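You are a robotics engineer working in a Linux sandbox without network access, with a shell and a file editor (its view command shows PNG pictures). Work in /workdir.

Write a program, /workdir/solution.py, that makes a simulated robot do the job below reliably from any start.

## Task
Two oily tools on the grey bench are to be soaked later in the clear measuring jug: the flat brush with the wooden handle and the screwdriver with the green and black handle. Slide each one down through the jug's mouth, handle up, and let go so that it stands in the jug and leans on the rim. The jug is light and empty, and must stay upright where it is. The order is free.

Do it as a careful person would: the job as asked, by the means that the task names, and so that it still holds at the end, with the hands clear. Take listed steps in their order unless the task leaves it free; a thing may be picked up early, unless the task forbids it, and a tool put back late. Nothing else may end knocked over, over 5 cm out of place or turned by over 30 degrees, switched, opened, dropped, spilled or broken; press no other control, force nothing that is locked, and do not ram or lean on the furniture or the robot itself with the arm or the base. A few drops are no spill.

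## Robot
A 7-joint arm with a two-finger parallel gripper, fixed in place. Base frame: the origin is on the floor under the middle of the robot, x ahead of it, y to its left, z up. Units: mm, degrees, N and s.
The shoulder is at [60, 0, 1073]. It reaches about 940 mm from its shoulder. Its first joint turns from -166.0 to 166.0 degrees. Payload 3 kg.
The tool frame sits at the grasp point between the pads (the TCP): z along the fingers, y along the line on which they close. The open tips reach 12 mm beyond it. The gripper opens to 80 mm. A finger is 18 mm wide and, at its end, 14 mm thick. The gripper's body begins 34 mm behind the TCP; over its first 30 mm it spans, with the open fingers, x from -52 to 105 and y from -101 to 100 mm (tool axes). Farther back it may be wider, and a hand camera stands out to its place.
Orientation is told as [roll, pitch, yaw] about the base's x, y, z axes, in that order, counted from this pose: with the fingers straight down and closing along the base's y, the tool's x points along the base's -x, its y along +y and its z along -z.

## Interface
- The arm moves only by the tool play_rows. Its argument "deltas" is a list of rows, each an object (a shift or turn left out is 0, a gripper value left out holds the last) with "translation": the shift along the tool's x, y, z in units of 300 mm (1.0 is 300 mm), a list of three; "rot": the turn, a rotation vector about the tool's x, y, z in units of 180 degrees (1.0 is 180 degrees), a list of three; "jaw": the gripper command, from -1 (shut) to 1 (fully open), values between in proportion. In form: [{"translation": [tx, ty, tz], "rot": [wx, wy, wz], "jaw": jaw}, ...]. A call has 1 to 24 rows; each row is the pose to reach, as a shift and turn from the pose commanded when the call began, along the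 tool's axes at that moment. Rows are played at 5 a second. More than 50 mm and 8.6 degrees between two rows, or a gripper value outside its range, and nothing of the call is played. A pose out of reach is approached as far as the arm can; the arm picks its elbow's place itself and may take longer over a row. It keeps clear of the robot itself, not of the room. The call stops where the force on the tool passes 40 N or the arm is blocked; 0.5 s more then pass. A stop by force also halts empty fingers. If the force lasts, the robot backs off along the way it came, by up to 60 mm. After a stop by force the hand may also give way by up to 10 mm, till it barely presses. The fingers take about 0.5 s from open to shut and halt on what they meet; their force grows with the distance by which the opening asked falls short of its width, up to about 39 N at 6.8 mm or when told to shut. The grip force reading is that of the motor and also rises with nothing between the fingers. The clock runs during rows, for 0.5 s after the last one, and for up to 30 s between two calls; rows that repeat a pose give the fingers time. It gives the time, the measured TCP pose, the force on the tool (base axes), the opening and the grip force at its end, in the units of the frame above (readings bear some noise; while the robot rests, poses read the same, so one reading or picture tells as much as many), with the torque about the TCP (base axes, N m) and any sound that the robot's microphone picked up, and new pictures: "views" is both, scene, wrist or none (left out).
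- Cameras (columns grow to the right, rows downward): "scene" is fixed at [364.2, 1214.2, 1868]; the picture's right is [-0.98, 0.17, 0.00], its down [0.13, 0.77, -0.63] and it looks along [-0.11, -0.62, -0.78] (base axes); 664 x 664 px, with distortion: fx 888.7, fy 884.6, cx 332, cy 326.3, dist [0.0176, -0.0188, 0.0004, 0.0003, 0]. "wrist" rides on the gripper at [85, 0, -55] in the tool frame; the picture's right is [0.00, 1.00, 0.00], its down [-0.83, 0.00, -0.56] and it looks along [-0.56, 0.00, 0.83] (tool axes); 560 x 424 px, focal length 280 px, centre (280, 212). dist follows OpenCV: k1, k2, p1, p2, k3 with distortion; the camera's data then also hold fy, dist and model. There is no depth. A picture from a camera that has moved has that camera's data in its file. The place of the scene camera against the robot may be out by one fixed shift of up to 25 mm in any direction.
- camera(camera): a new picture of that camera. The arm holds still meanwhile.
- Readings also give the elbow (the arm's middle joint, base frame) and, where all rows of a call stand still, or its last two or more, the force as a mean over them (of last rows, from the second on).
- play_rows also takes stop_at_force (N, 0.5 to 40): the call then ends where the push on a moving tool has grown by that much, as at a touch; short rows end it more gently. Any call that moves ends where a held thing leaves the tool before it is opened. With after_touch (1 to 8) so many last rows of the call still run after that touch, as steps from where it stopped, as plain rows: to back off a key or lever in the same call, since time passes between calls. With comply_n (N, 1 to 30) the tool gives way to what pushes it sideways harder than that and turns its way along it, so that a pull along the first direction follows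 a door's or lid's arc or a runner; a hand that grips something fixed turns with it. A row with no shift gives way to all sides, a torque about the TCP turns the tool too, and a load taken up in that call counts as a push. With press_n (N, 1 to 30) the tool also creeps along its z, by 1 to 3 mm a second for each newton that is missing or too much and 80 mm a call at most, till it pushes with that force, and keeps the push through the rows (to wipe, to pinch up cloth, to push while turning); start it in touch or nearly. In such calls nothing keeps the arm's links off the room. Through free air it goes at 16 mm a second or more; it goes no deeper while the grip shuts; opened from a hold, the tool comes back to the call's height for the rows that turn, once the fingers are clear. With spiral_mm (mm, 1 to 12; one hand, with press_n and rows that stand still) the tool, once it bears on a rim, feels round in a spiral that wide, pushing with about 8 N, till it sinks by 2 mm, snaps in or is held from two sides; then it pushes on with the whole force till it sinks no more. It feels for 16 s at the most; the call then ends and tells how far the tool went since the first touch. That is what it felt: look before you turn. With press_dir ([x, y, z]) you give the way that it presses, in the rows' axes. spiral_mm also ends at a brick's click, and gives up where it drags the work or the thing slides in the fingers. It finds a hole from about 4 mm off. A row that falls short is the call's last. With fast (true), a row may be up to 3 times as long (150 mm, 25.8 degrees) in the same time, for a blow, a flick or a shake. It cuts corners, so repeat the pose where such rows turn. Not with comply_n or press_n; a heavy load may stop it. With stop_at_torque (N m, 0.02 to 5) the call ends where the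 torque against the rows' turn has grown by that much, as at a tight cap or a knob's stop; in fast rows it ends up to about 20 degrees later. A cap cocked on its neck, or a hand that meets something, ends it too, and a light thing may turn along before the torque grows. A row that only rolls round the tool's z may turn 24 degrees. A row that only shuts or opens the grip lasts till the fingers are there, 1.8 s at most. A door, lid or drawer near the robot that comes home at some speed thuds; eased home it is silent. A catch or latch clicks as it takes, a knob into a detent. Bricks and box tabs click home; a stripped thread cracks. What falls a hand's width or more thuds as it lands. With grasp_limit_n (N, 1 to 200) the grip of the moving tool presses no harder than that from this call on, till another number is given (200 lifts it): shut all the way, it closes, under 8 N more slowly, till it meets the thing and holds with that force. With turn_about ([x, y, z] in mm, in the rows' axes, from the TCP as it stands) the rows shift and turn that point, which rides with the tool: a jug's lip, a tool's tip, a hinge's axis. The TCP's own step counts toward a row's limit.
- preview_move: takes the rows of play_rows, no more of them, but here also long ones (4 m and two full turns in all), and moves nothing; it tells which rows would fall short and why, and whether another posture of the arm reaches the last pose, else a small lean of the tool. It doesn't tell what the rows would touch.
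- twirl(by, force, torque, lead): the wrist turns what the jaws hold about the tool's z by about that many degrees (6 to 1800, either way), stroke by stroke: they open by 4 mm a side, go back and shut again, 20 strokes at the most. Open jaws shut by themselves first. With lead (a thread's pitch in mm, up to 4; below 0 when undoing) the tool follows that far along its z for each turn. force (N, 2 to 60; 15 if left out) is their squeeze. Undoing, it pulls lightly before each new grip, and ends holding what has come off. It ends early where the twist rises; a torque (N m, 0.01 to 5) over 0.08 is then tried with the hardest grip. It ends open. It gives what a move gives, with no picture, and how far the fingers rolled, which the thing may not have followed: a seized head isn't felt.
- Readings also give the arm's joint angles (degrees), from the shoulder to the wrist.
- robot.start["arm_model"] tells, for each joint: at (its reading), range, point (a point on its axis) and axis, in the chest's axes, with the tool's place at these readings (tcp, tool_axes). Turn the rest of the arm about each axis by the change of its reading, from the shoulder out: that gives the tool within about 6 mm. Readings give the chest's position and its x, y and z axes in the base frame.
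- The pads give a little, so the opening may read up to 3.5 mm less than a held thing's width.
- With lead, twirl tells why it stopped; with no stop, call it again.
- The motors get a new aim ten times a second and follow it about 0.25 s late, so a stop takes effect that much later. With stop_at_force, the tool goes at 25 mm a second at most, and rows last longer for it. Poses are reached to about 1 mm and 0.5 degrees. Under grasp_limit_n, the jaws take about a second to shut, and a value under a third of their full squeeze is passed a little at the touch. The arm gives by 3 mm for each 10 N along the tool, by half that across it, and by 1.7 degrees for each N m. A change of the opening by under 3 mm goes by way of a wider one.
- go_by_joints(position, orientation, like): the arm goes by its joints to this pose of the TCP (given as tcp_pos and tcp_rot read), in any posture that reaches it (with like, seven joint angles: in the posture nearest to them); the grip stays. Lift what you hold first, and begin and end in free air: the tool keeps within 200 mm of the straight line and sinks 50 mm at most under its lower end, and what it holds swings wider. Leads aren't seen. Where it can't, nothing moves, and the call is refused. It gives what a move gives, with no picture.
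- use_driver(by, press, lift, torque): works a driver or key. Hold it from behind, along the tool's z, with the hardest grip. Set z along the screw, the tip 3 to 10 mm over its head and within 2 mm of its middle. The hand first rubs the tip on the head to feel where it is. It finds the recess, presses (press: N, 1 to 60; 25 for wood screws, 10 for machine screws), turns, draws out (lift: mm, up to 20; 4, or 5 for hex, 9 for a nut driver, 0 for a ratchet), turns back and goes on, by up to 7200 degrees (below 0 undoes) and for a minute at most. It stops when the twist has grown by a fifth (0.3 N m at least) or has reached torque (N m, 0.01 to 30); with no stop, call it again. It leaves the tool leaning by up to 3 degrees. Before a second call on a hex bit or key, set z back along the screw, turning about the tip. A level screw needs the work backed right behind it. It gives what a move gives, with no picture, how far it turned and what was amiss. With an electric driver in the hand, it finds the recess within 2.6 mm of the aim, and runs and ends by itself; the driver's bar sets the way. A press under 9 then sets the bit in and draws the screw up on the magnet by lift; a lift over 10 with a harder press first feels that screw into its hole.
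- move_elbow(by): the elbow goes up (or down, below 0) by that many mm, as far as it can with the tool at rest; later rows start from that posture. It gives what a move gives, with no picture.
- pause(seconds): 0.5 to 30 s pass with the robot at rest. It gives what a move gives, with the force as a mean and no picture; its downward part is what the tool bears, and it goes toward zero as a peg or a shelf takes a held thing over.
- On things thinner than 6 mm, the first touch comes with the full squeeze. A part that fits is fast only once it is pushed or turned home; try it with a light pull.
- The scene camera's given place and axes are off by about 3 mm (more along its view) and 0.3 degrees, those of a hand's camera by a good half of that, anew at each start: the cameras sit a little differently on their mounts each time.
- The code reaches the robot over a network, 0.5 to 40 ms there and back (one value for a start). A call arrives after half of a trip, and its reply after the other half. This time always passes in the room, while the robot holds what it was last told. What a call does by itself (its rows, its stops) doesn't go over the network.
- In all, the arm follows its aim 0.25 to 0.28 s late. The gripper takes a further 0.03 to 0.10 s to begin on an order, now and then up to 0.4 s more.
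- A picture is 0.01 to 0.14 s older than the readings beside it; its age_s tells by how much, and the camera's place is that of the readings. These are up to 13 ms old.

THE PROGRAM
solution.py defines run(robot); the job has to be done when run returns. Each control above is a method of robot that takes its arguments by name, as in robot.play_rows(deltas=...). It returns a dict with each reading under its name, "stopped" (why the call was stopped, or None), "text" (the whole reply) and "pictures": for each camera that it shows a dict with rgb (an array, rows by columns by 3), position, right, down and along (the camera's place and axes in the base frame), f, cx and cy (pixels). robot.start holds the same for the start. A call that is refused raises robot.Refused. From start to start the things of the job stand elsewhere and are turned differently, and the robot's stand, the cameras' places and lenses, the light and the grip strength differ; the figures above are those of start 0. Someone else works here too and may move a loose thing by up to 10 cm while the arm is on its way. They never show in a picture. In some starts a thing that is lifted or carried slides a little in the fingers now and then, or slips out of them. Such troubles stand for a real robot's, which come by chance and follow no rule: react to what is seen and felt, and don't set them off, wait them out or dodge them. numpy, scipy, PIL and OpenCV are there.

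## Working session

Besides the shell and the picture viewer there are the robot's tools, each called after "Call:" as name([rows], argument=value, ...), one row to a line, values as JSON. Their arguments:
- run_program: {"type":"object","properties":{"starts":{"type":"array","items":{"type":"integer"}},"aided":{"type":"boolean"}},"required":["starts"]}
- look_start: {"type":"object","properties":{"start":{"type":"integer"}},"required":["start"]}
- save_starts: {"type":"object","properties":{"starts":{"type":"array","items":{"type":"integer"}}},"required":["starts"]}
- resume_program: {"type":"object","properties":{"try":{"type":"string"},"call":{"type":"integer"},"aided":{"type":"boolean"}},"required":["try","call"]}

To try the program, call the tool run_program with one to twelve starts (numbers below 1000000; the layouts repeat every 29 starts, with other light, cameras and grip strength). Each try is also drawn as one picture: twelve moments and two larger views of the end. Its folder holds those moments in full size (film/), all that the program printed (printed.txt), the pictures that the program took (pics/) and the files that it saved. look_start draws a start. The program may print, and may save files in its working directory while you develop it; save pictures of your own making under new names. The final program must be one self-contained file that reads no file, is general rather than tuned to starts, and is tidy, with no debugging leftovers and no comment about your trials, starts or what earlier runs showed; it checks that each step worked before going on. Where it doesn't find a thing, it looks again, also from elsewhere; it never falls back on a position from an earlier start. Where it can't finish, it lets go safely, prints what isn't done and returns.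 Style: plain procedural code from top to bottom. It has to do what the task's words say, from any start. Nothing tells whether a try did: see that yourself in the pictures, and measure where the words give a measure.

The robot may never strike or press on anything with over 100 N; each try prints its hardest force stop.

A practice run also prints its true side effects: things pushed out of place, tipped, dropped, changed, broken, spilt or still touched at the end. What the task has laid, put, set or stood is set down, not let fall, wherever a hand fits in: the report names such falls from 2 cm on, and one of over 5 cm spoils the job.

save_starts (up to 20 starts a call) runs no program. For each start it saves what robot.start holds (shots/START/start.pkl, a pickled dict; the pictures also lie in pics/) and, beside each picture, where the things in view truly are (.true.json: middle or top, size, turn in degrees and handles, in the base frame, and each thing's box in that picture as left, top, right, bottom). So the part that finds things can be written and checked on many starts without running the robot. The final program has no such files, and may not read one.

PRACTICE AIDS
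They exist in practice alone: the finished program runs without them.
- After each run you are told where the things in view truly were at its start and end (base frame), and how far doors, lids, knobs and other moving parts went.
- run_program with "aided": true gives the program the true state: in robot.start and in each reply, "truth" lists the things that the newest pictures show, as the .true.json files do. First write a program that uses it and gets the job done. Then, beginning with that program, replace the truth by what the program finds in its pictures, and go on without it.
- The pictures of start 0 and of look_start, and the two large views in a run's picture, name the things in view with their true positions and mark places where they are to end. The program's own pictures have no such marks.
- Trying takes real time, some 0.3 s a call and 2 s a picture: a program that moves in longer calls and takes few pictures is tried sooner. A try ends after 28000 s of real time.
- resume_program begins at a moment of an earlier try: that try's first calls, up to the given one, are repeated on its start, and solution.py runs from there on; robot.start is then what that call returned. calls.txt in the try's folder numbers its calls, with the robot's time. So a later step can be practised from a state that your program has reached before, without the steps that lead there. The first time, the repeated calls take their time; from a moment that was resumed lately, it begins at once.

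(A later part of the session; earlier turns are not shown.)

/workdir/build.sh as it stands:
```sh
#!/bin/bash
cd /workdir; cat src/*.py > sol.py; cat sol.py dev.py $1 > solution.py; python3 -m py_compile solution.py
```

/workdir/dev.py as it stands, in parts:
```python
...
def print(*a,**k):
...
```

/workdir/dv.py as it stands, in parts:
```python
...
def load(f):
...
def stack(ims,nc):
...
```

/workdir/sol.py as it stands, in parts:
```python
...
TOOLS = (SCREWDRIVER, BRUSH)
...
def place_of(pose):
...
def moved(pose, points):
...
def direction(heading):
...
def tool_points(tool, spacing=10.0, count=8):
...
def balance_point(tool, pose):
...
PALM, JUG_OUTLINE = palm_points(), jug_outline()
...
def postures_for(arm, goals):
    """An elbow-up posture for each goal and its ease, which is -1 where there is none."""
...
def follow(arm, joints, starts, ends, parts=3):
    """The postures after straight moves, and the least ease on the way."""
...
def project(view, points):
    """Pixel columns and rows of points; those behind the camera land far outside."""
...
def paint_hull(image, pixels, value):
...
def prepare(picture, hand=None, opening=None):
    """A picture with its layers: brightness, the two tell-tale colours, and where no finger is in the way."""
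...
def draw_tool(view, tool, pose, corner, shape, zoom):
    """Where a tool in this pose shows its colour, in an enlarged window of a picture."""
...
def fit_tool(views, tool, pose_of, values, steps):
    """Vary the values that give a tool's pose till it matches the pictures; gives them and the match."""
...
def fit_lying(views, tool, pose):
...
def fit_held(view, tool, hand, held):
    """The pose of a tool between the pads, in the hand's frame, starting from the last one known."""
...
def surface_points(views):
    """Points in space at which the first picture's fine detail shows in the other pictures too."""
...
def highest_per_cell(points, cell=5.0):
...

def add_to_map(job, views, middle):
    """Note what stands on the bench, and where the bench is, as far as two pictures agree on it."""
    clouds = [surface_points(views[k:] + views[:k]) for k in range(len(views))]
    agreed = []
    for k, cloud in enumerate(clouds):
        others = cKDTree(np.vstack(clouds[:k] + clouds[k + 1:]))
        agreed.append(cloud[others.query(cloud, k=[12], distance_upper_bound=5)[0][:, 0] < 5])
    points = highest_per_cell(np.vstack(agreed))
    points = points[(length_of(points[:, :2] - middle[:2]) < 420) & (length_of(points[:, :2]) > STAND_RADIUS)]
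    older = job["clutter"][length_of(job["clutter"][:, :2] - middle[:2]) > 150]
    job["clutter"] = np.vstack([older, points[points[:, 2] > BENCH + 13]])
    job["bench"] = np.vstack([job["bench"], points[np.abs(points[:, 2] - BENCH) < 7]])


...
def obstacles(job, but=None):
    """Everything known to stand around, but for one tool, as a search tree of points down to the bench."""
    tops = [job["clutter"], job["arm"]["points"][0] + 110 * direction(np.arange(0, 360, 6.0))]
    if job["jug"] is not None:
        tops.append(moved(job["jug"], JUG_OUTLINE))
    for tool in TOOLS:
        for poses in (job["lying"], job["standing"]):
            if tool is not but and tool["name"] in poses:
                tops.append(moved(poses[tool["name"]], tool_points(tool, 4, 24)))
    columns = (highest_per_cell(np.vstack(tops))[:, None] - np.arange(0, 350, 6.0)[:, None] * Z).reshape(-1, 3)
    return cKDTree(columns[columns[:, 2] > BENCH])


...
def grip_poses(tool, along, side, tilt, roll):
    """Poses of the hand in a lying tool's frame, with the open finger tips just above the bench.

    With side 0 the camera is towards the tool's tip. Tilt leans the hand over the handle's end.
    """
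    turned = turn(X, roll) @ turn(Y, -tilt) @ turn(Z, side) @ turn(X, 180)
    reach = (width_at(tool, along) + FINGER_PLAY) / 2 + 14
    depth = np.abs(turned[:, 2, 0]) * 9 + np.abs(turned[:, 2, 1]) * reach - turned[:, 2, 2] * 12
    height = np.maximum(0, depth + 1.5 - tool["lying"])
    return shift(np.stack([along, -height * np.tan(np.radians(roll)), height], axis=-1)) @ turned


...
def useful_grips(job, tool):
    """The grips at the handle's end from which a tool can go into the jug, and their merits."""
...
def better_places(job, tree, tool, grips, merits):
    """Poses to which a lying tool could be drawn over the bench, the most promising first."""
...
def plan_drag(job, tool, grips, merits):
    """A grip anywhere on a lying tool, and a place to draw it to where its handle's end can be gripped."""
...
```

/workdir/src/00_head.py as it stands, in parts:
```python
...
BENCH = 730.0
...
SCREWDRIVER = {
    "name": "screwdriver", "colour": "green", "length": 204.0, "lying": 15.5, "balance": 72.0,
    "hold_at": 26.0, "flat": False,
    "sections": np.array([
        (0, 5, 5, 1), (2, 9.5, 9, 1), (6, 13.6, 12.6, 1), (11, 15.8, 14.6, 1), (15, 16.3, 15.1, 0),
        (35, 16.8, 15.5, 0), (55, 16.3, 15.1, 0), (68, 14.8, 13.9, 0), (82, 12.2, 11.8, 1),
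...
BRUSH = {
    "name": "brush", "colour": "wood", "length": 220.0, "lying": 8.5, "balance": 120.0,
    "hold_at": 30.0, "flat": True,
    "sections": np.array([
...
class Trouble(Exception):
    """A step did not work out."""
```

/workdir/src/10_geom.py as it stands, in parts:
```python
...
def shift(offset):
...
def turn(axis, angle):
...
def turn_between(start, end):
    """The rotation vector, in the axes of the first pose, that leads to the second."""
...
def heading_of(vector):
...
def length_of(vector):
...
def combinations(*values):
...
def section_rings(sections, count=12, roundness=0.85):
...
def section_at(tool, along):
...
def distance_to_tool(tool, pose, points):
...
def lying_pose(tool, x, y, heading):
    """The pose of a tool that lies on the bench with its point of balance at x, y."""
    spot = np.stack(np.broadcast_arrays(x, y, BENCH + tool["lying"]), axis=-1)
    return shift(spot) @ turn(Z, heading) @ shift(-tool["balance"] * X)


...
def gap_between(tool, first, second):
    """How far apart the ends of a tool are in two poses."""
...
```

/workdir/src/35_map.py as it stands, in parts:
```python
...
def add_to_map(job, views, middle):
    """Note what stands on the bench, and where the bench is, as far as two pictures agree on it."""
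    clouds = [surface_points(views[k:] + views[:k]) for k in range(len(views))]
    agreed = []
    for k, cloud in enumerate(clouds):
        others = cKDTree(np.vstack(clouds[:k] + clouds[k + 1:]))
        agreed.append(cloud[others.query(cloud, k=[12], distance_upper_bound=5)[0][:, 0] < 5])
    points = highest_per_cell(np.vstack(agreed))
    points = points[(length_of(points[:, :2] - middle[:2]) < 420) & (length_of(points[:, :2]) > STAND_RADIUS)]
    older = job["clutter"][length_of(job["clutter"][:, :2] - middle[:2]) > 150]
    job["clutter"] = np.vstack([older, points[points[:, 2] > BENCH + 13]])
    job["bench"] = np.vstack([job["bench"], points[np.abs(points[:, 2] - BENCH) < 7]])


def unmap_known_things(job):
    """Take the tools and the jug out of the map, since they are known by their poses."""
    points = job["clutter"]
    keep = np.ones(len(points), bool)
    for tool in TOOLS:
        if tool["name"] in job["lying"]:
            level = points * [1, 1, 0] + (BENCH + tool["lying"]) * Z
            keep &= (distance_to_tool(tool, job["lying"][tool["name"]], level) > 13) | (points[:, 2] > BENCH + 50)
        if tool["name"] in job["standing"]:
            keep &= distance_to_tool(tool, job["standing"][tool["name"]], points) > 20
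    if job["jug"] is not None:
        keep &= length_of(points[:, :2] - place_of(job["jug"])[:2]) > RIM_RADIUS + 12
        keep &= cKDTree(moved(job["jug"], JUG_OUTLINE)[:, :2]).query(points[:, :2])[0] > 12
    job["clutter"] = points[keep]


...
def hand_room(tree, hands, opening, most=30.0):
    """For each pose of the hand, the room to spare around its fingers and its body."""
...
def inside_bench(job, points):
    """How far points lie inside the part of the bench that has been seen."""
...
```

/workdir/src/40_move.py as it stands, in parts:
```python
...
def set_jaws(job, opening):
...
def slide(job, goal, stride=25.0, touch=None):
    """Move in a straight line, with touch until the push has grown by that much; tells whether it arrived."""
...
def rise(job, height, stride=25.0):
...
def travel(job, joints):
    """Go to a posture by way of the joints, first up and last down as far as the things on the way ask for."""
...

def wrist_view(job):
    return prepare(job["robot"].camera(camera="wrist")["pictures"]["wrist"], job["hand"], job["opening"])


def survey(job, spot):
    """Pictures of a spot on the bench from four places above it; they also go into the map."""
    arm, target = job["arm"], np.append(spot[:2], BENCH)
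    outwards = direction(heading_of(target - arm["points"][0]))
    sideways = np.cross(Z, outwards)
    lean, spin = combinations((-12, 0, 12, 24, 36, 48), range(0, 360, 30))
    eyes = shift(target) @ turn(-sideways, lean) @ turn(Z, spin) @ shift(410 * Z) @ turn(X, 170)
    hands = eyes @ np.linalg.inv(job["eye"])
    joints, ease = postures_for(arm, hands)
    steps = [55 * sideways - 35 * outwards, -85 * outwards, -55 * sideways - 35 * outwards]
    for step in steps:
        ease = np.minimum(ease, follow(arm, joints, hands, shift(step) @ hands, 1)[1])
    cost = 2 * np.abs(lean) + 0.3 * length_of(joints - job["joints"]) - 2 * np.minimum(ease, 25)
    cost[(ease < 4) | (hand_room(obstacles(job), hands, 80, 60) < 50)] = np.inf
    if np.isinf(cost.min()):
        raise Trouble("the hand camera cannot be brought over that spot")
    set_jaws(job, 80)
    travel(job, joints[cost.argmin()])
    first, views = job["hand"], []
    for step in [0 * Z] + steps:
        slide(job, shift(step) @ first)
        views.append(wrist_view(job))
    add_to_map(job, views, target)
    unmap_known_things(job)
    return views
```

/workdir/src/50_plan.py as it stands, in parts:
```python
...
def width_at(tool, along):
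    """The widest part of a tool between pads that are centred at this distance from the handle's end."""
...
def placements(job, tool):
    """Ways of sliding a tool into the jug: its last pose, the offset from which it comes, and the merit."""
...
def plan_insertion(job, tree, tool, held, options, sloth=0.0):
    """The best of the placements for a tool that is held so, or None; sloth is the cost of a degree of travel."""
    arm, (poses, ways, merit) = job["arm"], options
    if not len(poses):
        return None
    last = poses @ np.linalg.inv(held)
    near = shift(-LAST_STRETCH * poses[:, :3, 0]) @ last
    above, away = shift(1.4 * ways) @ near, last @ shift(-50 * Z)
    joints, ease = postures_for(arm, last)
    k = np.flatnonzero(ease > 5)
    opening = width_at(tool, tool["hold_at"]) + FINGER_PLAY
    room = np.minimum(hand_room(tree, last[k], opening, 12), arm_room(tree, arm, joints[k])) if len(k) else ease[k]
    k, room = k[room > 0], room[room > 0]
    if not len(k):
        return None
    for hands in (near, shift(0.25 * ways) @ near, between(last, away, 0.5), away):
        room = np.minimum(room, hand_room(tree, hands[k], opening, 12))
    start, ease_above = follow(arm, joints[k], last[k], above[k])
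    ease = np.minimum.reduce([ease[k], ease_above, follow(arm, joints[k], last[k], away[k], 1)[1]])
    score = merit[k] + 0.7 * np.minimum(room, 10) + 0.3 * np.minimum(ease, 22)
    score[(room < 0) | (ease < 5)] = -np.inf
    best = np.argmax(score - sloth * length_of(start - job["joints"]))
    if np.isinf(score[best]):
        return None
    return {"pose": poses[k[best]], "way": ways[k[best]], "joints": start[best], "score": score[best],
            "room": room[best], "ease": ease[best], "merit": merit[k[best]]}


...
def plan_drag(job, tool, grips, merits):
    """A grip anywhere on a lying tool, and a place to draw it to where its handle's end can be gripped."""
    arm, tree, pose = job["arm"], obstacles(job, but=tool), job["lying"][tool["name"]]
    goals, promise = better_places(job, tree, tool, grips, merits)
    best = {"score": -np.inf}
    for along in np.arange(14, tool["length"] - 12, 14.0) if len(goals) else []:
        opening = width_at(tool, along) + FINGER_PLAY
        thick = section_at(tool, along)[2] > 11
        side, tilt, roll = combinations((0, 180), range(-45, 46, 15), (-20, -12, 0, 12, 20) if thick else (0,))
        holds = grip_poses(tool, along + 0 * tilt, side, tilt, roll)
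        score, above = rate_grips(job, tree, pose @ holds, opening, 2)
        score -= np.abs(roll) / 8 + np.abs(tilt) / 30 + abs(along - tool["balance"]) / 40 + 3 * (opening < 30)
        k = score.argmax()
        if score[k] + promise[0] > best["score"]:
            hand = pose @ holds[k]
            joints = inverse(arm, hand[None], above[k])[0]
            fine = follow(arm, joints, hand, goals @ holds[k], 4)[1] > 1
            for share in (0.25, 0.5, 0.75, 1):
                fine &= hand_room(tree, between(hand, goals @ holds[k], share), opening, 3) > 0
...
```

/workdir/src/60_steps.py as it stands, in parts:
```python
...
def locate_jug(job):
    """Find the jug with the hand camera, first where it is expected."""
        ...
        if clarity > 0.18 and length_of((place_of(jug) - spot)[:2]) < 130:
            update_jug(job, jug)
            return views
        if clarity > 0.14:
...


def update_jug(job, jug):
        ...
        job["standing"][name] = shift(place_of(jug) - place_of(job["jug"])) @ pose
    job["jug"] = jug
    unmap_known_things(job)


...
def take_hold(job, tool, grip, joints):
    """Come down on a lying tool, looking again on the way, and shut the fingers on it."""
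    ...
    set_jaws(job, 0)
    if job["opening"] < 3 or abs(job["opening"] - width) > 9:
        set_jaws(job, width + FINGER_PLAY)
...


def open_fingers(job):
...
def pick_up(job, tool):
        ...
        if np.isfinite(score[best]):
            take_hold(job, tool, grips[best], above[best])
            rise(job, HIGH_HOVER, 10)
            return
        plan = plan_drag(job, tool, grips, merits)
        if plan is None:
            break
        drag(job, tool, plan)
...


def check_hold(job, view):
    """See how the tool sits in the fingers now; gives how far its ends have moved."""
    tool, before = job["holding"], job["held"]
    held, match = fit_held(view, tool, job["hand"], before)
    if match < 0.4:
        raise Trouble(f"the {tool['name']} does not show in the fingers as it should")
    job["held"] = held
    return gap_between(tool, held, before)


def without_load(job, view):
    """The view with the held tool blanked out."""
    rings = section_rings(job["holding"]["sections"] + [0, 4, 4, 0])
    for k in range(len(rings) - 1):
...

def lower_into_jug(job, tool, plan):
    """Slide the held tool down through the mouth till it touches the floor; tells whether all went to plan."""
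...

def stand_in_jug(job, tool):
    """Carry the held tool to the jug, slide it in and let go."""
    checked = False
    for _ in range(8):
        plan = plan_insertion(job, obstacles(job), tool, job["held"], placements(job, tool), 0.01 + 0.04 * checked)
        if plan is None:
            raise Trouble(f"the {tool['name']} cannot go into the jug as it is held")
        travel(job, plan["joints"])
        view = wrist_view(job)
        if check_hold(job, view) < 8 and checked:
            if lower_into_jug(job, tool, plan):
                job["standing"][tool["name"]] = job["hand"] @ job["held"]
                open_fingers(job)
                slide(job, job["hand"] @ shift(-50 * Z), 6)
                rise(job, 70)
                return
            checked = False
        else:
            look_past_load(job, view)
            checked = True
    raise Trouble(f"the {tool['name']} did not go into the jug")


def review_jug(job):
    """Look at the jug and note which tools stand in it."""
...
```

```bash
cd /workdir && cat > t_plan.py <<'EOF'
import sys,pickle,time
from sol import *
D=pickle.load(open(sys.argv[1]+'/dev.pkl','rb')); job=D['jobs'][int(sys.argv[2])]; tool=TOOLS[int(sys.argv[3])]
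tree=obstacles(job,but=tool); g,m=useful_grips(job,tool)
goals,prom=better_places(job,tree,tool,g,m); print(len(goals),prom[:10].round(1))
p=plan_drag(job,tool,g,m); print(p and (p['score'],place_of(p['grip'])))
im=np.full((800,800,3),255,np.uint8); c=balance_point(tool,job['lying'][tool['name']])
def dots(P,col,r=1):
    for k,q in enumerate(P): cv2.circle(im,(int(400+q[0]-c[0]),int(400-q[1]+c[1])),r,col(q) if callable(col) else col,-1)
cm=cv2.applyColorMap(np.arange(256,dtype=np.uint8)[None],cv2.COLORMAP_TURBO)[0]
dots(job['bench'],(210,210,210),2); dots(highest_per_cell(tree.data),lambda q:cm[int(np.clip((q[2]-730)*255/200,0,255))].tolist(),2)
dots(moved(job['lying'][tool['name']],tool_points(tool)),(0,0,0))
if p: dots(moved(p['goal'],tool_points(tool)),(0,160,0)); dots(moved(job['lying'][tool['name']]@p['grip'],PALM),(255,0,255),0)
cv2.imwrite('v/a.png',im)
EOF
python3 t_plan.py runs/010_start0 -1 0; python3 - <<'EOF'
import pickle
D=pickle.load(open('runs/010_start0/dev.pkl','rb'))
for k in (5,26,33,60): print(D['views'][k]['truth'].get('cross screwdriver'))
EOF
```

```text
28 [ 31.8  31.8 -19.2 -19.3 -20.1 -20.9 -21.  -21.4 -21.6 -21.8]
None
{'name': 'cross screwdriver', 'centre': [364.0, 178.0, 745.0], 'size': [204.0, 34.0, 31.0], 'yaw': 22.0, 'tilt': 0, 'foot_top_z': [730.0, 761.0], 'handles': [[312.0, 157.0, 745.0]]}
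{'name': 'cross screwdriver', 'centre': [369.0, 31.0, 745.0], 'size': [204.0, 34.0, 31.0], 'yaw': 110.0, 'tilt': 22, 'foot_top_z': [724.0, 766.0], 'handles': [[388.0, -22.0, 745.0]]}
{'name': 'cross screwdriver', 'centre': [341.0, 388.0, 738.0], 'size': [204.0, 34.0, 31.0], 'yaw': -169.0, 'tilt': 173, 'foot_top_z': [710.0, 765.0], 'handles': [[396.0, 399.0, 745.0]]}
{'name': 'cross screwdriver', 'centre': [341.0, 388.0, 738.0], 'size': [204.0, 34.0, 31.0], 'yaw': -169.0, 'tilt': 173, 'foot_top_z': [710.0, 765.0], 'handles': [[396.0, 399.0, 745.0]]}
```

View /workdir/v/a.png

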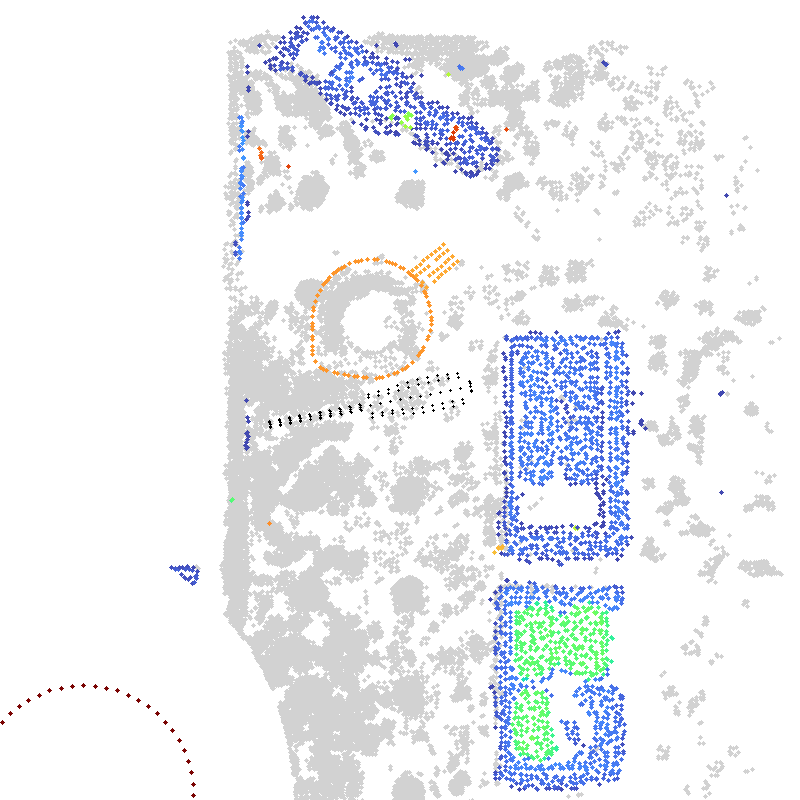

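```bash
cd /workdir && cat > t_shaft.py <<'EOF'
import sys,pickle,glob
from sol import *
from dv import stack
sets=[]
for f in sorted(glob.glob('runs/009*/log.pkl')):
    log=pickle.load(open(f,'rb')); sets.append(([prepare(*v[:3]) for v in log['cross screwdriver']],log['truth']['cross screwdriver']))
D=pickle.load(open('runs/010_start0/dev.pkl','rb'))
for a in (4,9,23,31):
    sets.append(([prepare(v['pic'],v['hand'],v['opening']) for v in D['views'][a:a+4]],D['views'][a]['truth']['cross screwdriver']))
for vs,t in sets:
    P=np.vstack([surface_points(vs[k:]+vs[:k]) for k in range(4)]); d=direction(t['yaw']); o=np.array(t['centre'])-102*d
    s=(P-o)@d; y=(P-o)@direction(t['yaw']+90); b=np.median(P[(np.abs(P[:,2]-730)<7)&(np.abs(y)>30)&(np.abs(y)<90)&(s>0)&(s<220),2])
    print(t['tilt'],'bench',b,[round(float(np.mean(P[(np.abs(y)<4)&(np.abs(s-q)<7)&(P[:,2]<770),2])-730),1) for q in (12,40,80,100,120,140,160,180,198)])
EOF
python3 t_shaft.py
```

```text
0 bench 730.0 [30.4, 30.2, 21.0, 14.3, 13.4, 12.0, 10.6, 9.8, 6.0]
0 bench 727.0 [28.4, 26.3, 20.4, 11.8, 8.9, 7.4, 6.5, 6.1, 3.3]
0 bench 730.0 [28.9, 26.4, 22.5, 12.6, 8.5, 7.9, 6.7, 5.0, 4.0]
0 bench 730.0 [31.5, 30.3, 23.0, 13.2, 9.7, 8.5, 7.1, 6.7, 4.4]
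0 bench 733.0 [32.7, 31.6, 25.1, 18.2, 14.8, 14.3, 13.6, 13.2, 10.5]
0 bench 733.0 [33.4, 32.9, 27.3, 17.1, 14.9, 13.2, 12.0, 12.4, 8.4]
22 bench 733.0 [34.7, 34.2, 28.6, 20.8, 19.2, 17.2, 15.0, 15.0, 12.1]
173 bench 733.0 [33.8, 32.2, 26.1, 18.8, 14.7, 15.5, 14.6, 13.4, 10.3]
```

```bash
cd /workdir && python3 - <<'EOF'
s=open('src/00_head.py').read()
s=s.replace('"length": 204.0, "lying": 15.5, "balance": 72.0,\n    "hold_at": 26.0,','"length": 204.0, "balance": 72.0, "lying": 14.2, "droop": 3.5,\n    "hold_at": 26.0,')
s=s.replace('"length": 220.0, "lying": 8.5, "balance": 120.0,\n    "hold_at": 30.0,','"length": 220.0, "balance": 120.0, "lying": 8.5, "droop": 0.0,\n    "hold_at": 30.0,')
open('src/00_head.py','w').write(s)
s=open('src/10_geom.py').read()
s=s.replace('return shift(spot) @ turn(Z, heading) @ shift(-tool["balance"] * X)','return shift(spot) @ turn(Z, heading) @ turn(Y, tool["droop"]) @ shift(-tool["balance"] * X)')
open('src/10_geom.py','w').write(s)
s=open('src/50_plan.py').read()
s=s.replace('''    height = np.maximum(0, depth + 1.5 - tool["lying"])
    return shift(np.stack([along, -height * np.tan(np.radians(roll)), height], axis=-1)) @ turned
''','''    pose = lying_pose(tool, 0, 0, 0)
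    on_axis = moved(pose, along[:, None] * X)
    height = np.maximum(0, BENCH + depth + 1.5 - on_axis[:, 2])[:, None]
    return np.linalg.inv(pose) @ shift(on_axis + height * (Z - np.tan(np.radians(roll))[:, None] * Y)) @ turned
''')
open('src/50_plan.py','w').write(s)
EOF
./build.sh; cat > t_ov.py <<'EOF'
import sys,pickle
from sol import *
from dv import stack
D=pickle.load(open(sys.argv[1]+'/dev.pkl','rb')); tool=TOOLS[int(sys.argv[2])]; ims=[]
N={'screwdriver':'cross screwdriver','brush':'chip brush'}
for k in map(int,sys.argv[3:]):
    d=D['views'][k-1]; v=prepare(d['pic'],d['hand'],d['opening']); t=d['truth'][N[tool['name']]]
    if d['holding']:
        h,m=fit_held(v,tool,d['hand'],d['held']); print(k,'held %.2f'%m,np.degrees(np.arcsin(h[2,0])).round(1),place_of(np.linalg.inv(h)).round(1))
        val,m=fit_tool([v],tool,lambda a,b:d['hand']@shift(a*Y)@turn(Z,b)@h,(0,0),(2,2)); p=d['hand']@shift(val[0]*Y)@turn(Z,val[1])@h
    else:
        c=np.array(t['centre'])+direction(t['yaw'])*(tool['balance']-tool['length']/2); tp=lying_pose(tool,c[0],c[1],t['yaw'])
        p,m=fit_lying([v],tool,tp); print(k,'%.2f'%m,place_of(np.linalg.inv(tp)@p).round(1),turn_between(tp,p).round(1))
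    im=cv2.resize(d['pic']['rgb'][:,:,::-1],None,fx=2,fy=2,interpolation=cv2.INTER_CUBIC); im=np.clip(im.astype(int)*1.5,0,255).astype(np.uint8)
    dr=draw_tool(v,tool,p,np.zeros(2),(424,560),2); dr=cv2.resize(dr,None,fx=2,fy=2)
    cs,_=cv2.findContours((dr>0.5).astype(np.uint8),cv2.RETR_LIST,cv2.CHAIN_APPROX_NONE); cv2.drawContours(im,cs,-1,(0,0,255),1)
    for q in project(v,moved(p,tool_points(tool,5,24))).reshape(-1,24,2):
        for e in (q[q[:,0].argmin()],q[q[:,0].argmax()]): cv2.circle(im,tuple(int(a) for a in e*2+1),1,(0,255,255),-1)
    ims.append(im[:,380:740])
cv2.imwrite('v/a.png',stack(ims,5))
EOF
python3 t_ov.py runs/010_start0 0 9 14 28 29
```

```text
9 0.81 [1.3 1.7 0.1] [ 0.1  0.  -1.1]
14 0.77 [-1.   0.8 -0.1] [ 0.   0.  -0.7]
28 0.79 [-4.  -1.6 -0.2] [-0.1 -0.   0.9]
29 held 0.83 30.6 [26.  0.  1.]
```

View /workdir/v/a.png

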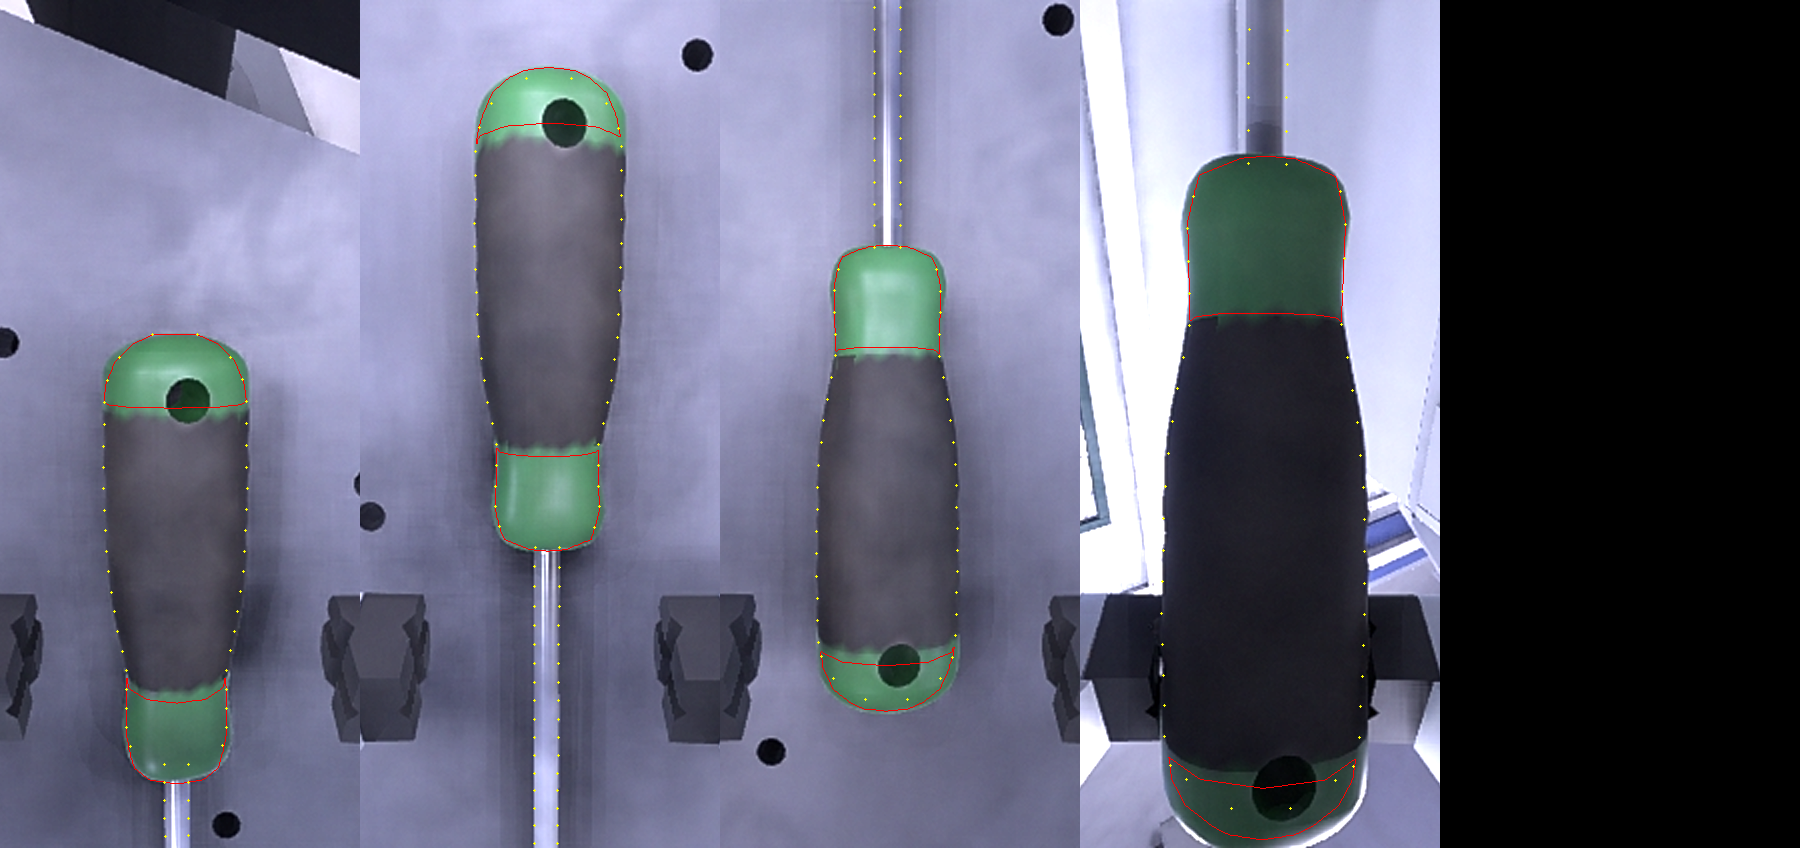

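```bash
cd /workdir && python3 - <<'EOF'
import re
def sub(f,a,b):
    s=open(f).read(); assert a in s,(f,a[:50]); open(f,'w').write(s.replace(a,b))
def cut(f,a,b,new):
    s=open(f).read(); i=s.index(a); j=s.index(b,i) if b else len(s); open(f,'w').write(s[:i]+new+s[j:])
cut('src/00_head.py','        (0, 5, 5, 1), (2, 9.5','}\nBRUSH','''        (0, 8, 7.5, 1), (1.5, 12, 11.3, 1), (5, 15, 14, 1), (10, 16.5, 15.3, 1), (18, 16.8, 15.5, 0),
        (35, 16.6, 15.4, 0), (55, 16.3, 15.1, 0), (68, 14.8, 13.9, 0), (80.5, 12.3, 11.9, 1), (97, 13, 12.6, 1),
        (102, 12.3, 11.9, 1), (105, 9, 8.7, 1), (106, 3, 3, 0), (204, 3, 3, 0)]),
''')
sub('src/35_map.py','''    older = job["clutter"]''','''    points = points[cKDTree(points).query(points, k=[8])[0][:, 0] < 12]
    older = job["clutter"]''')
sub('src/35_map.py','''(distance_to_tool(tool, job["lying"][tool["name"]], level) > 13) | (points[:, 2] > BENCH + 50)''','''distance_to_tool(tool, job["lying"][tool["name"]], level) > 13''')
cut('src/40_move.py','def wrist_view(job):',None,'''def wrist_view(job):
    return prepare(job["robot"].camera(camera="wrist")["pictures"]["wrist"], job["hand"], job["opening"])


def without_load(job, view):
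    """The view with the held tool blanked out."""
    rings = section_rings(job["holding"]["sections"] + [0, 4, 4, 0])
    for k in range(len(rings) - 1):
        paint_hull(view["open"], project(view, moved(job["hand"] @ job["held"], rings[k:k + 2].reshape(-1, 3))), 0)
    return view


def survey(job, spot):
    """Pictures of a spot on the bench from above; those taken with an empty hand also go into the map."""
    arm, target, tool = job["arm"], np.append(spot[:2], BENCH), job["holding"]
    outwards = direction(heading_of(target - arm["points"][0]))
    sideways = np.cross(Z, outwards)
    steps = [55 * sideways - 35 * outwards, -85 * outwards, -55 * sideways - 35 * outwards]
    lean, spin, aside = combinations((-12, 0, 12, 24, 36, 48), range(0, 360, 30), (-125, 125) if tool else (0,))
    eyes = shift(target) @ turn(-sideways, lean) @ turn(Z, spin) @ shift(410 * Z + aside[:, None] * X) @ turn(X, 170)
    hands = eyes @ np.linalg.inv(job["eye"])
    joints, ease = postures_for(arm, hands)
    for step in steps:
        ease = np.minimum(ease, follow(arm, joints, hands, shift(step) @ hands, 1)[1])
    cost = 2 * np.abs(lean) + 0.3 * length_of(joints - job["joints"]) - 2 * np.minimum(ease, 25)
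    cost[(ease < 4) | (hand_room(obstacles(job), hands, 80, 60) < 50)] = np.inf
    if np.isinf(cost.min()):
        raise Trouble("the hand camera cannot be brought over that spot")
    if tool:
        cost -= np.minimum(inside_bench(job, balance_point(tool, hands @ job["held"])), 120) / 2
    elif job["opening"] < 75:
        set_jaws(job, 80)
    best = cost.argmin()
    travel(job, joints[best])
    first, views = job["hand"], []
    for step in [0 * Z] + ([steps[1] * 0.6] if tool else steps):
        slide(job, shift(step) @ first)
        views.append(without_load(job, wrist_view(job)) if tool else wrist_view(job))
    if not tool:
        add_to_map(job, views, target)
        unmap_known_things(job)
    return views
''')
cut('src/60_steps.py','def check_hold(job, view):','def lower_into_jug','''def check_hold(job, view):
    """See how the tool sits in the fingers now, compared with the last look; gives how far its ends have moved."""
    tool, before = job["holding"], job["held as seen"]
    seen, match = fit_held(view, tool, job["hand"], before)
    if match < 0.4:
        raise Trouble(f"the {tool['name']} does not show in the fingers as it should")
    gap = gap_between(tool, seen, before)
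    if gap > 4:
        job["held"], job["held as seen"] = seen @ np.linalg.inv(before) @ job["held"], seen
    return gap


''')
cut('src/60_steps.py','def stand_in_jug(job, tool):','def review_jug','''def stand_in_jug(job, tool):
    """Carry the held tool to the jug, slide it in and let go."""
    for _ in range(4):
        check_hold(job, wrist_view(job))
        locate_jug(job)
        for _ in range(3):
            plan = plan_insertion(job, obstacles(job), tool, job["held"], placements(job, tool), 0.015)
            if plan is None:
                raise Trouble(f"the {tool['name']} cannot go into the jug as it is held")
            travel(job, plan["joints"])
            if check_hold(job, wrist_view(job)) < 8:
                break
        if lower_into_jug(job, tool, plan):
            job["standing"][tool["name"]] = job["hand"] @ job["held"]
            open_fingers(job)
            slide(job, job["hand"] @ shift(-50 * Z), 6)
            rise(job, 70)
            return
    raise Trouble(f"the {tool['name']} did not go into the jug")


''')
sub('src/60_steps.py','''            take_hold(job, tool, grips[best], above[best])
''','''            take_hold(job, tool, grips[best], above[best])
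            job["held as seen"], match = fit_held(wrist_view(job), tool, job["hand"], job["held"])
            if match < 0.5 or gap_between(tool, job["held as seen"], job["held"]) > 20:
                open_fingers(job)
                raise Trouble(f"the {tool['name']} is not held by its handle's end")
''')
sub('src/60_steps.py','''    if job["opening"] < 3 or abs(job["opening"] - width) > 9:''','''    if not 2 * section_at(tool, along + np.array([-8, 8]))[:, 2].min() - 4 < job["opening"] < width + 5:''')
sub('src/60_steps.py','''    job["jug"] = jug
''','''    job["jug"] = jug
''')
sub('src/60_steps.py','''            update_jug(job, jug)
            return views''','''            if job["holding"] and length_of(place_of(jug) - place_of(job["jug"])) < 10:
                jug[:3, :3] = job["jug"][:3, :3]
            update_jug(job, jug)
            return views''')
sub('src/50_plan.py','''    score = merit[k] + 0.7 * np.minimum(room, 10) + 0.3 * np.minimum(ease, 22)
''','''    score = merit[k] + 0.7 * np.minimum(room, 10) + 0.3 * np.minimum(ease, 22) - 10 * last[k, 2, 2]
''')
sub('src/50_plan.py','''+ 3 * (opening < 30)
''','''
        score -= (width_at(tool, along) - 2 * section_at(tool, along + np.array([-10, 10]))[:, 1].min()) / 4
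        score -= 3 * (opening < 30)
''')
sub('src/50_plan.py','''abs(along - tool["balance"]) / 40 \n''','''abs(along - tool["balance"]) / 40\n''')
EOF
./build.sh; python3 t_ov.py runs/010_start0 0 9 14 28 29;  python3 t_plan.py runs/010_start0 0 0
```

```text
9 0.89 [0.6 2.  0. ] [ 0.1 -0.  -1.1]
14 0.89 [-0.7  1.5 -0. ] [ 0.1  0.  -1. ]
28 0.91 [-3.7 -2.2 -0.2] [-0.1  0.   1.2]
29 held 0.88 31.7 [25.5  0.   1.1]
8 [ 40.7 -35.8 -37.2 -37.6 -38.9 -39.9 -39.9 -40. ]
(np.float64(52.89115285629805), array([69.87361684,  0.        ,  2.06634641]))
```

View /workdir/v/a.png

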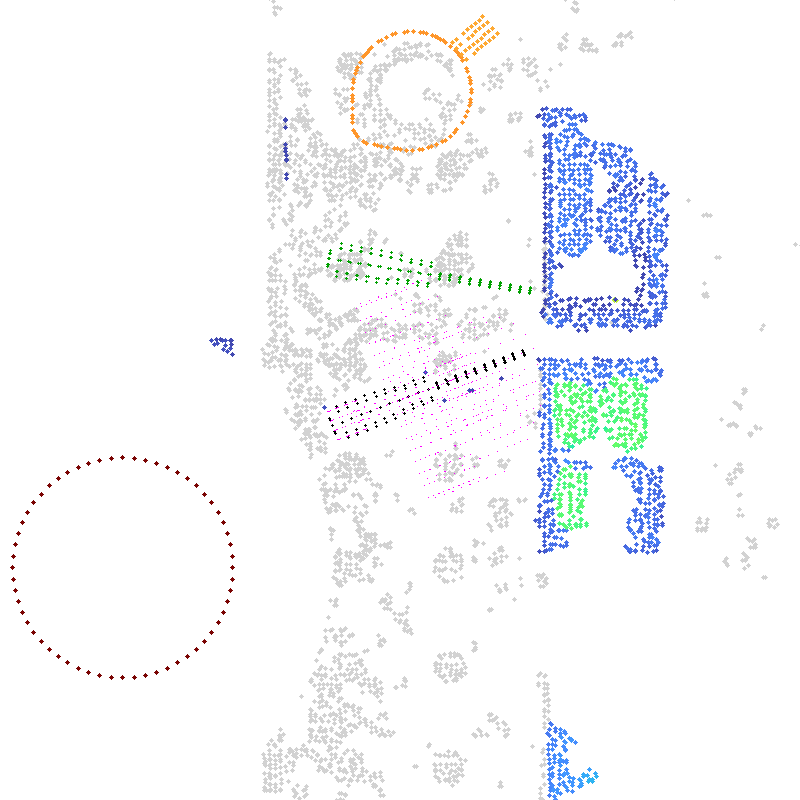

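```bash
cd /workdir && cat > ed.py <<'EOF'
def sub(f,a,b):
    f='/workdir/src/'+f; s=open(f).read(); assert a in s,(f,a[:60]); open(f,'w').write(s.replace(a,b))
def cut(f,a,b,new):
    f='/workdir/src/'+f; s=open(f).read(); i=s.index(a); j=s.index(b,i) if b else len(s); open(f,'w').write(s[:i]+new+s[j:])
EOF
python3 - <<'EOF'
from ed import *
sub('35_map.py','''    points = points[cKDTree(points).query(points, k=[8])[0][:, 0] < 12]
''','')
sub('35_map.py','''def add_to_map(''','''def without_specks(points):
    points = highest_per_cell(points)
    return points[cKDTree(points).query(points, k=[8])[0][:, 0] < 12]


def add_to_map(''')
sub('35_map.py','''points = highest_per_cell(np.vstack(agreed))''','''points = without_specks(np.vstack(agreed))''')
sub('35_map.py','''tops = [job["clutter"], job''','''tops = [without_specks(job["clutter"]), job''')
sub('35_map.py','level) > 13','level) > 16')
EOF
./build.sh; python3 t_plan.py runs/010_start0 0 0;python3 t_plan.py runs/010_start0 -1 0; python3 -c "
from sol import *
print(without_specks(np.zeros((0,3))))"
```

```text
40 [42.8 42.5 41.7 40.7 40.6 40.6 40.2 39.9 39.8 39.8]
(np.float64(55.06334607860529), array([69.87361684,  0.        ,  2.06634641]))
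40 [ 43.7  43.5  43.5  42.6  42.5  41.6  39.2  38.2  36.5 -19.1]
(np.float64(50.921286326133426), array([181.45883023,   0.        ,   8.84804752]))
[]
```

Call:
run_program(starts=[0], aided=true)

```text
start 0: the program ran to its end; ended at 264 s after 168 calls; force stops 0; side effects: none; picture: runs/011_start0/film.png
truly, at the start (base frame, mm): chip brush middle [359.0, 695.0, 738.0], turned 150.0 degrees; measuring jug middle [356.0, 484.0, 802.0], turned 40.0 degrees; cross screwdriver middle [364.0, 178.0, 745.0], turned 22.0 degrees
truly, at the end (base frame, mm): chip brush middle [311.0, 495.0, 841.0], turned -29.0 degrees; measuring jug middle [356.0, 485.0, 802.0], turned 39.0 degrees; cross screwdriver middle [345.0, 480.0, 824.0], turned -121.0 degrees; milled heart middle [536.0, 415.0, 743.0], turned -86.0 degrees; milled heart middle [536.0, 349.0, 743.0], turned -93.0 degrees; parts tray middle [535.0, 351.0, 739.0], turned -89.0 degrees; aluminium blank middle [510.0, 153.0, 771.0], turned -90.0 degrees
truly, parts that move: light switch turns from 0 (shut) to 60 (open) degrees: 60 at the start, 60 to 60 on the way, 60 at the end; main switch turns from 0 (shut) to 90 (open) degrees: 90 at the start, 90 to 90 on the way, 90 at the end; vice switch turns from 0 (shut) to 60 (open) degrees: 0 at the start, 0 to 0 on the way, 0 at the end
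Both tools stand in the jug.
```

```bash
cd /workdir && cat runs/011_start0/dev.txt
```

```text
  0.0  lying screwdriver 0.85 ([267, 126], 23) err mid [-7.6, -10.0, -3.1] dir [0.8, -3.5]
  0.0  lying brush 0.95 ([456, 632], 150) err mid [-5.2, 5.7, 0.5] dir [-0.0, 0.0]
  0.0  jug v0 n1 0.15 [564, -391] -25 err [218.7, -865.5] -64
 10.8 survey [343, 423] v4 t4.4
 10.8  jug v4 n4 0.38 [349, 476] 40 err [3.7, 1.6] 0
 10.8  standing brush 0.76 tip [196, 151, -33] lean 72 to 164 err mid [89.9, 12.0, -23.5] dir [12.9, -17.9] t0.5
 23.3 survey [333, 154] v8 t4.2
 23.3  lying screwdriver 0.83 ([270, 142], 21) err mid [1.0, -0.1, -2.6] dir [-1.2, -3.5]
 23.3  grips [32.3, 30.9, 27.3, 22.4, 25.1, 14.8] t2.4
 23.3  DRAG ([238, 277], -69, '55.6') t0.7
 23.3 take screwdriver [55.9, 0.0, 1.2] z [-0.45, 0.0, -0.89] U
 36.5  hover v9 0.89 gap 0.2 err mid [0.8, -0.1, -2.6] dir [-1.2, -3.5]
 40.3  holding w 32.6
 47.4    stop 27 play_rows stopped in row 4: the force on the tool changed by as much as was asked; the commanded pose now lies on the ro [0.4, 0.8, -0.7]
 47.4 open; tip [-38.5, -389.9, 6.5]
 61.7 survey [263, 210] v13 t3.8
 61.7  lying screwdriver 0.84 ([239, 283], -70) err mid [-4.1, 2.5, -2.9] dir [-0.6, -3.5]
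 61.7  grips [32.0, 30.9, 26.0, 22.4, 24.9, 14.8] t2.2
 61.7 take screwdriver [26.0, 0.0, 0.0] z [0.69, -0.0, -0.73] D
 73.8  hover v14 0.88 gap 2.9 err mid [-4.2, -0.2, -2.9] dir [-0.7, -3.5]
 77.8  holding w 32.2
 77.8  held v15 0.93 gap 3.6 tilt 41.5 [25.5, 0.0, 2.7] err mid [-4.3, 0.5, -2.3] dir [0.1, -2.5]
 81.4    slide short 2.7 [65, 2, 2, 151, -30, 62, -20]
 81.4  held v16 0.93 gap 1.3 tilt 40.9 [26.0, 0.0, 3.4] err mid [-5.5, 0.2, -1.3] dir [0.6, -0.9]
 86.7 survey [349, 476] v18 t0.3
 86.7  jug v18 n2 0.37 [347, 480] 40 err [1.7, 5.6] 0
 86.7  plan 480 ('tip', [-15, -26, 5], 'lean 25 to 60', 'hand tilt 21', 'score 32.3', 'merit 13.3', 'room 4.3', 'ease 40.3') t0.4
 90.3  held v19 0.90 gap 2.7 tilt 40.4 [26.4, 0.0, 4.7] err mid [-5.1, -0.1, -2.1] dir [0.0, -1.2]
 93.8  held v20 0.90 gap 2.6 tilt 40.3 [26.3, 0.0, 4.6] err mid [-5.5, 0.4, -2.0] dir [0.0, -1.0]
 98.0  held v21 0.90 gap 2.8 tilt 40.2 [26.2, 0.0, 4.9] err mid [-5.7, 0.4, -1.5] dir [0.0, -0.6]
 98.0    JUG MOVED [356.0, 484.0, 802.0] [357.0, 486.0, 803.0] 40.0 39.0 1
102.2  held v22 0.90 gap 2.9 tilt 40.1 [26.4, 0.0, 4.9] err mid [-5.2, -0.5, -1.8] dir [-0.6, -0.4]
104.2    stop 64 play_rows stopped in row 7: the force on the tool changed by as much as was asked; the commanded pose now lies on the ro [-0.9, -0.3, 0.4]
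104.2    slide short 15.0 [57, 18, 2, 130, -1, 11, 0]
104.2 open; tip [-13.6, -23.8, 11.8]
104.2    JUG MOVED [357.0, 486.0, 803.0] [356.0, 485.0, 802.0] 39.0 39.0 0
118.9 survey [347, 480] v26 t4.3
118.9  jug v26 n4 0.32 [345, 477] 40 err [-0.2, 1.4] 1
118.9  standing screwdriver 0.90 tip [-23, -34, 5] lean 29 to 59 err mid [-3.4, -0.7, -6.2] dir [0.1, -6.0] t0.2
131.4 survey [352, 692] v30 t4.0
131.4  lying brush 0.94 ([456, 636], 149) err mid [-3.7, 0.8, 0.5] dir [-1.0, 0.0]
131.4  grips [28.2, 23.8, 22.1, 20.3, 18.1, 16.3, 14.6] t1.7
131.4  DRAG ([530, 593], 149, '55.3') t0.6
131.4 take brush [140.0, 0.0, 5.0] z [0.0, -0.0, -1.0] D
148.3  hover v31 0.81 gap 5.9 err mid [-9.2, -1.2, 0.5] dir [-1.0, 0.0]
152.2  holding w 50.2
158.7 open; tip [-3.9, 228.7, 9.0]
172.0 survey [427, 655] v35 t4.0
172.0  lying brush 0.95 ([528, 595], 149) err mid [-6.6, -2.3, 0.5] dir [-0.3, 0.0]
172.0  grips [28.2, 23.8, 22.1, 20.3, 18.1, 16.3, 14.6] t1.5
172.0 take brush [30.0, 0.0, 8.0] z [0.64, -0.0, -0.77] D
183.5  hover v36 0.94 gap 1.9 err mid [-4.9, -1.5, 0.5] dir [-0.2, 0.0]
187.5  holding w 29.9
187.5  held v37 0.96 gap 8.5 tilt 43.2 [29.3, -0.0, 1.1] err mid [-4.5, -1.0, 2.1] dir [-0.3, -3.1]
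190.9  held v38 0.96 gap 2.2 tilt 44.0 [28.7, -0.0, 0.6] err mid [-4.2, -0.9, 1.1] dir [-0.3, -4.0]
195.4 survey [345, 477] v40 t0.2
195.4  jug v40 n2 0.21 [346, 475] 40 err [0.8, -0.6] 1
195.4  plan 64 ('tip', [-10, 6, 6], 'lean 14 to 150', 'hand tilt 36', 'score 28.2', 'merit 6.5', 'room 12.0', 'ease 51.8') t0.1
203.0  held v41 0.92 gap 3.2 tilt 44.2 [28.8, -0.0, 1.1] err mid [-3.7, -1.7, 0.4] dir [-1.3, -4.2]
206.3  held v42 0.92 gap 2.4 tilt 43.8 [29.1, -0.0, 1.8] err mid [-3.6, -1.0, 0.4] dir [-0.9, -4.6]
210.2  held v43 0.92 gap 1.0 tilt 43.0 [29.4, -0.0, 2.0] err mid [-4.2, -0.9, 1.4] dir [-0.8, -3.7]
214.2  held v44 0.89 gap 8.1 tilt 45.5 [27.3, -0.0, 1.4] err mid [-2.0, -1.3, -1.3] dir [-1.1, -5.5]
221.4  held v45 0.92 gap 6.4 tilt 43.6 [29.4, -0.0, 1.8] err mid [-3.7, -1.0, 1.0] dir [-0.6, -3.7]
229.1 survey [346, 475] v47 t0.2
229.1  jug v47 n2 0.19 [344, 473] 40 err [-1.2, -2.6] 1
229.1  plan 64 ('tip', [-10, 6, 6], 'lean 14 to 150', 'hand tilt 36', 'score 28.2', 'merit 6.5', 'room 12.0', 'ease 51.2') t0.1
234.9  held v48 0.92 gap 0.9 tilt 43.8 [29.4, -0.0, 1.9] err mid [-4.1, -0.9, 0.7] dir [-1.0, -3.7]
238.2  held v49 0.92 gap 0.5 tilt 43.8 [29.5, -0.0, 1.6] err mid [-4.6, -0.8, 1.0] dir [-0.1, -3.6]
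242.1  held v50 0.92 gap 1.8 tilt 44.2 [29.1, -0.0, 1.5] err mid [-3.7, -0.7, 0.6] dir [-0.4, -4.7]
246.0  held v51 0.89 gap 6.7 tilt 45.9 [28.1, -0.0, 0.7] err mid [-3.1, -1.4, -0.4] dir [-1.4, -5.2]
248.8    stop 155 play_rows stopped in row 11: the force on the tool changed by as much as was asked; the commanded pose now lies on the r [-1.0, 0.7, 1.4]
248.8    slide short 10.0 [58, 16, -2, 123, 45, 55, -125]
248.8 open; tip [-13.1, 8.2, 7.0]
264.0 survey [344, 473] v55 t4.4
264.0  jug v55 n4 0.25 [345, 475] 40 err [-0.2, -0.6] 1
264.0  standing screwdriver 0.91 tip [-23, -34, 6] lean 30 to 59 err mid [-2.5, 0.1, -4.5] dir [0.0, -5.5] t0.2
264.0  standing brush 0.96 tip [-8, 3, 14] lean 17 to 149 err mid [-8.6, -1.0, 0.8] dir [-0.6, 0.3] t0.3
264.0 PRINT Both tools stand in the jug.
264.0 cpu 55
```

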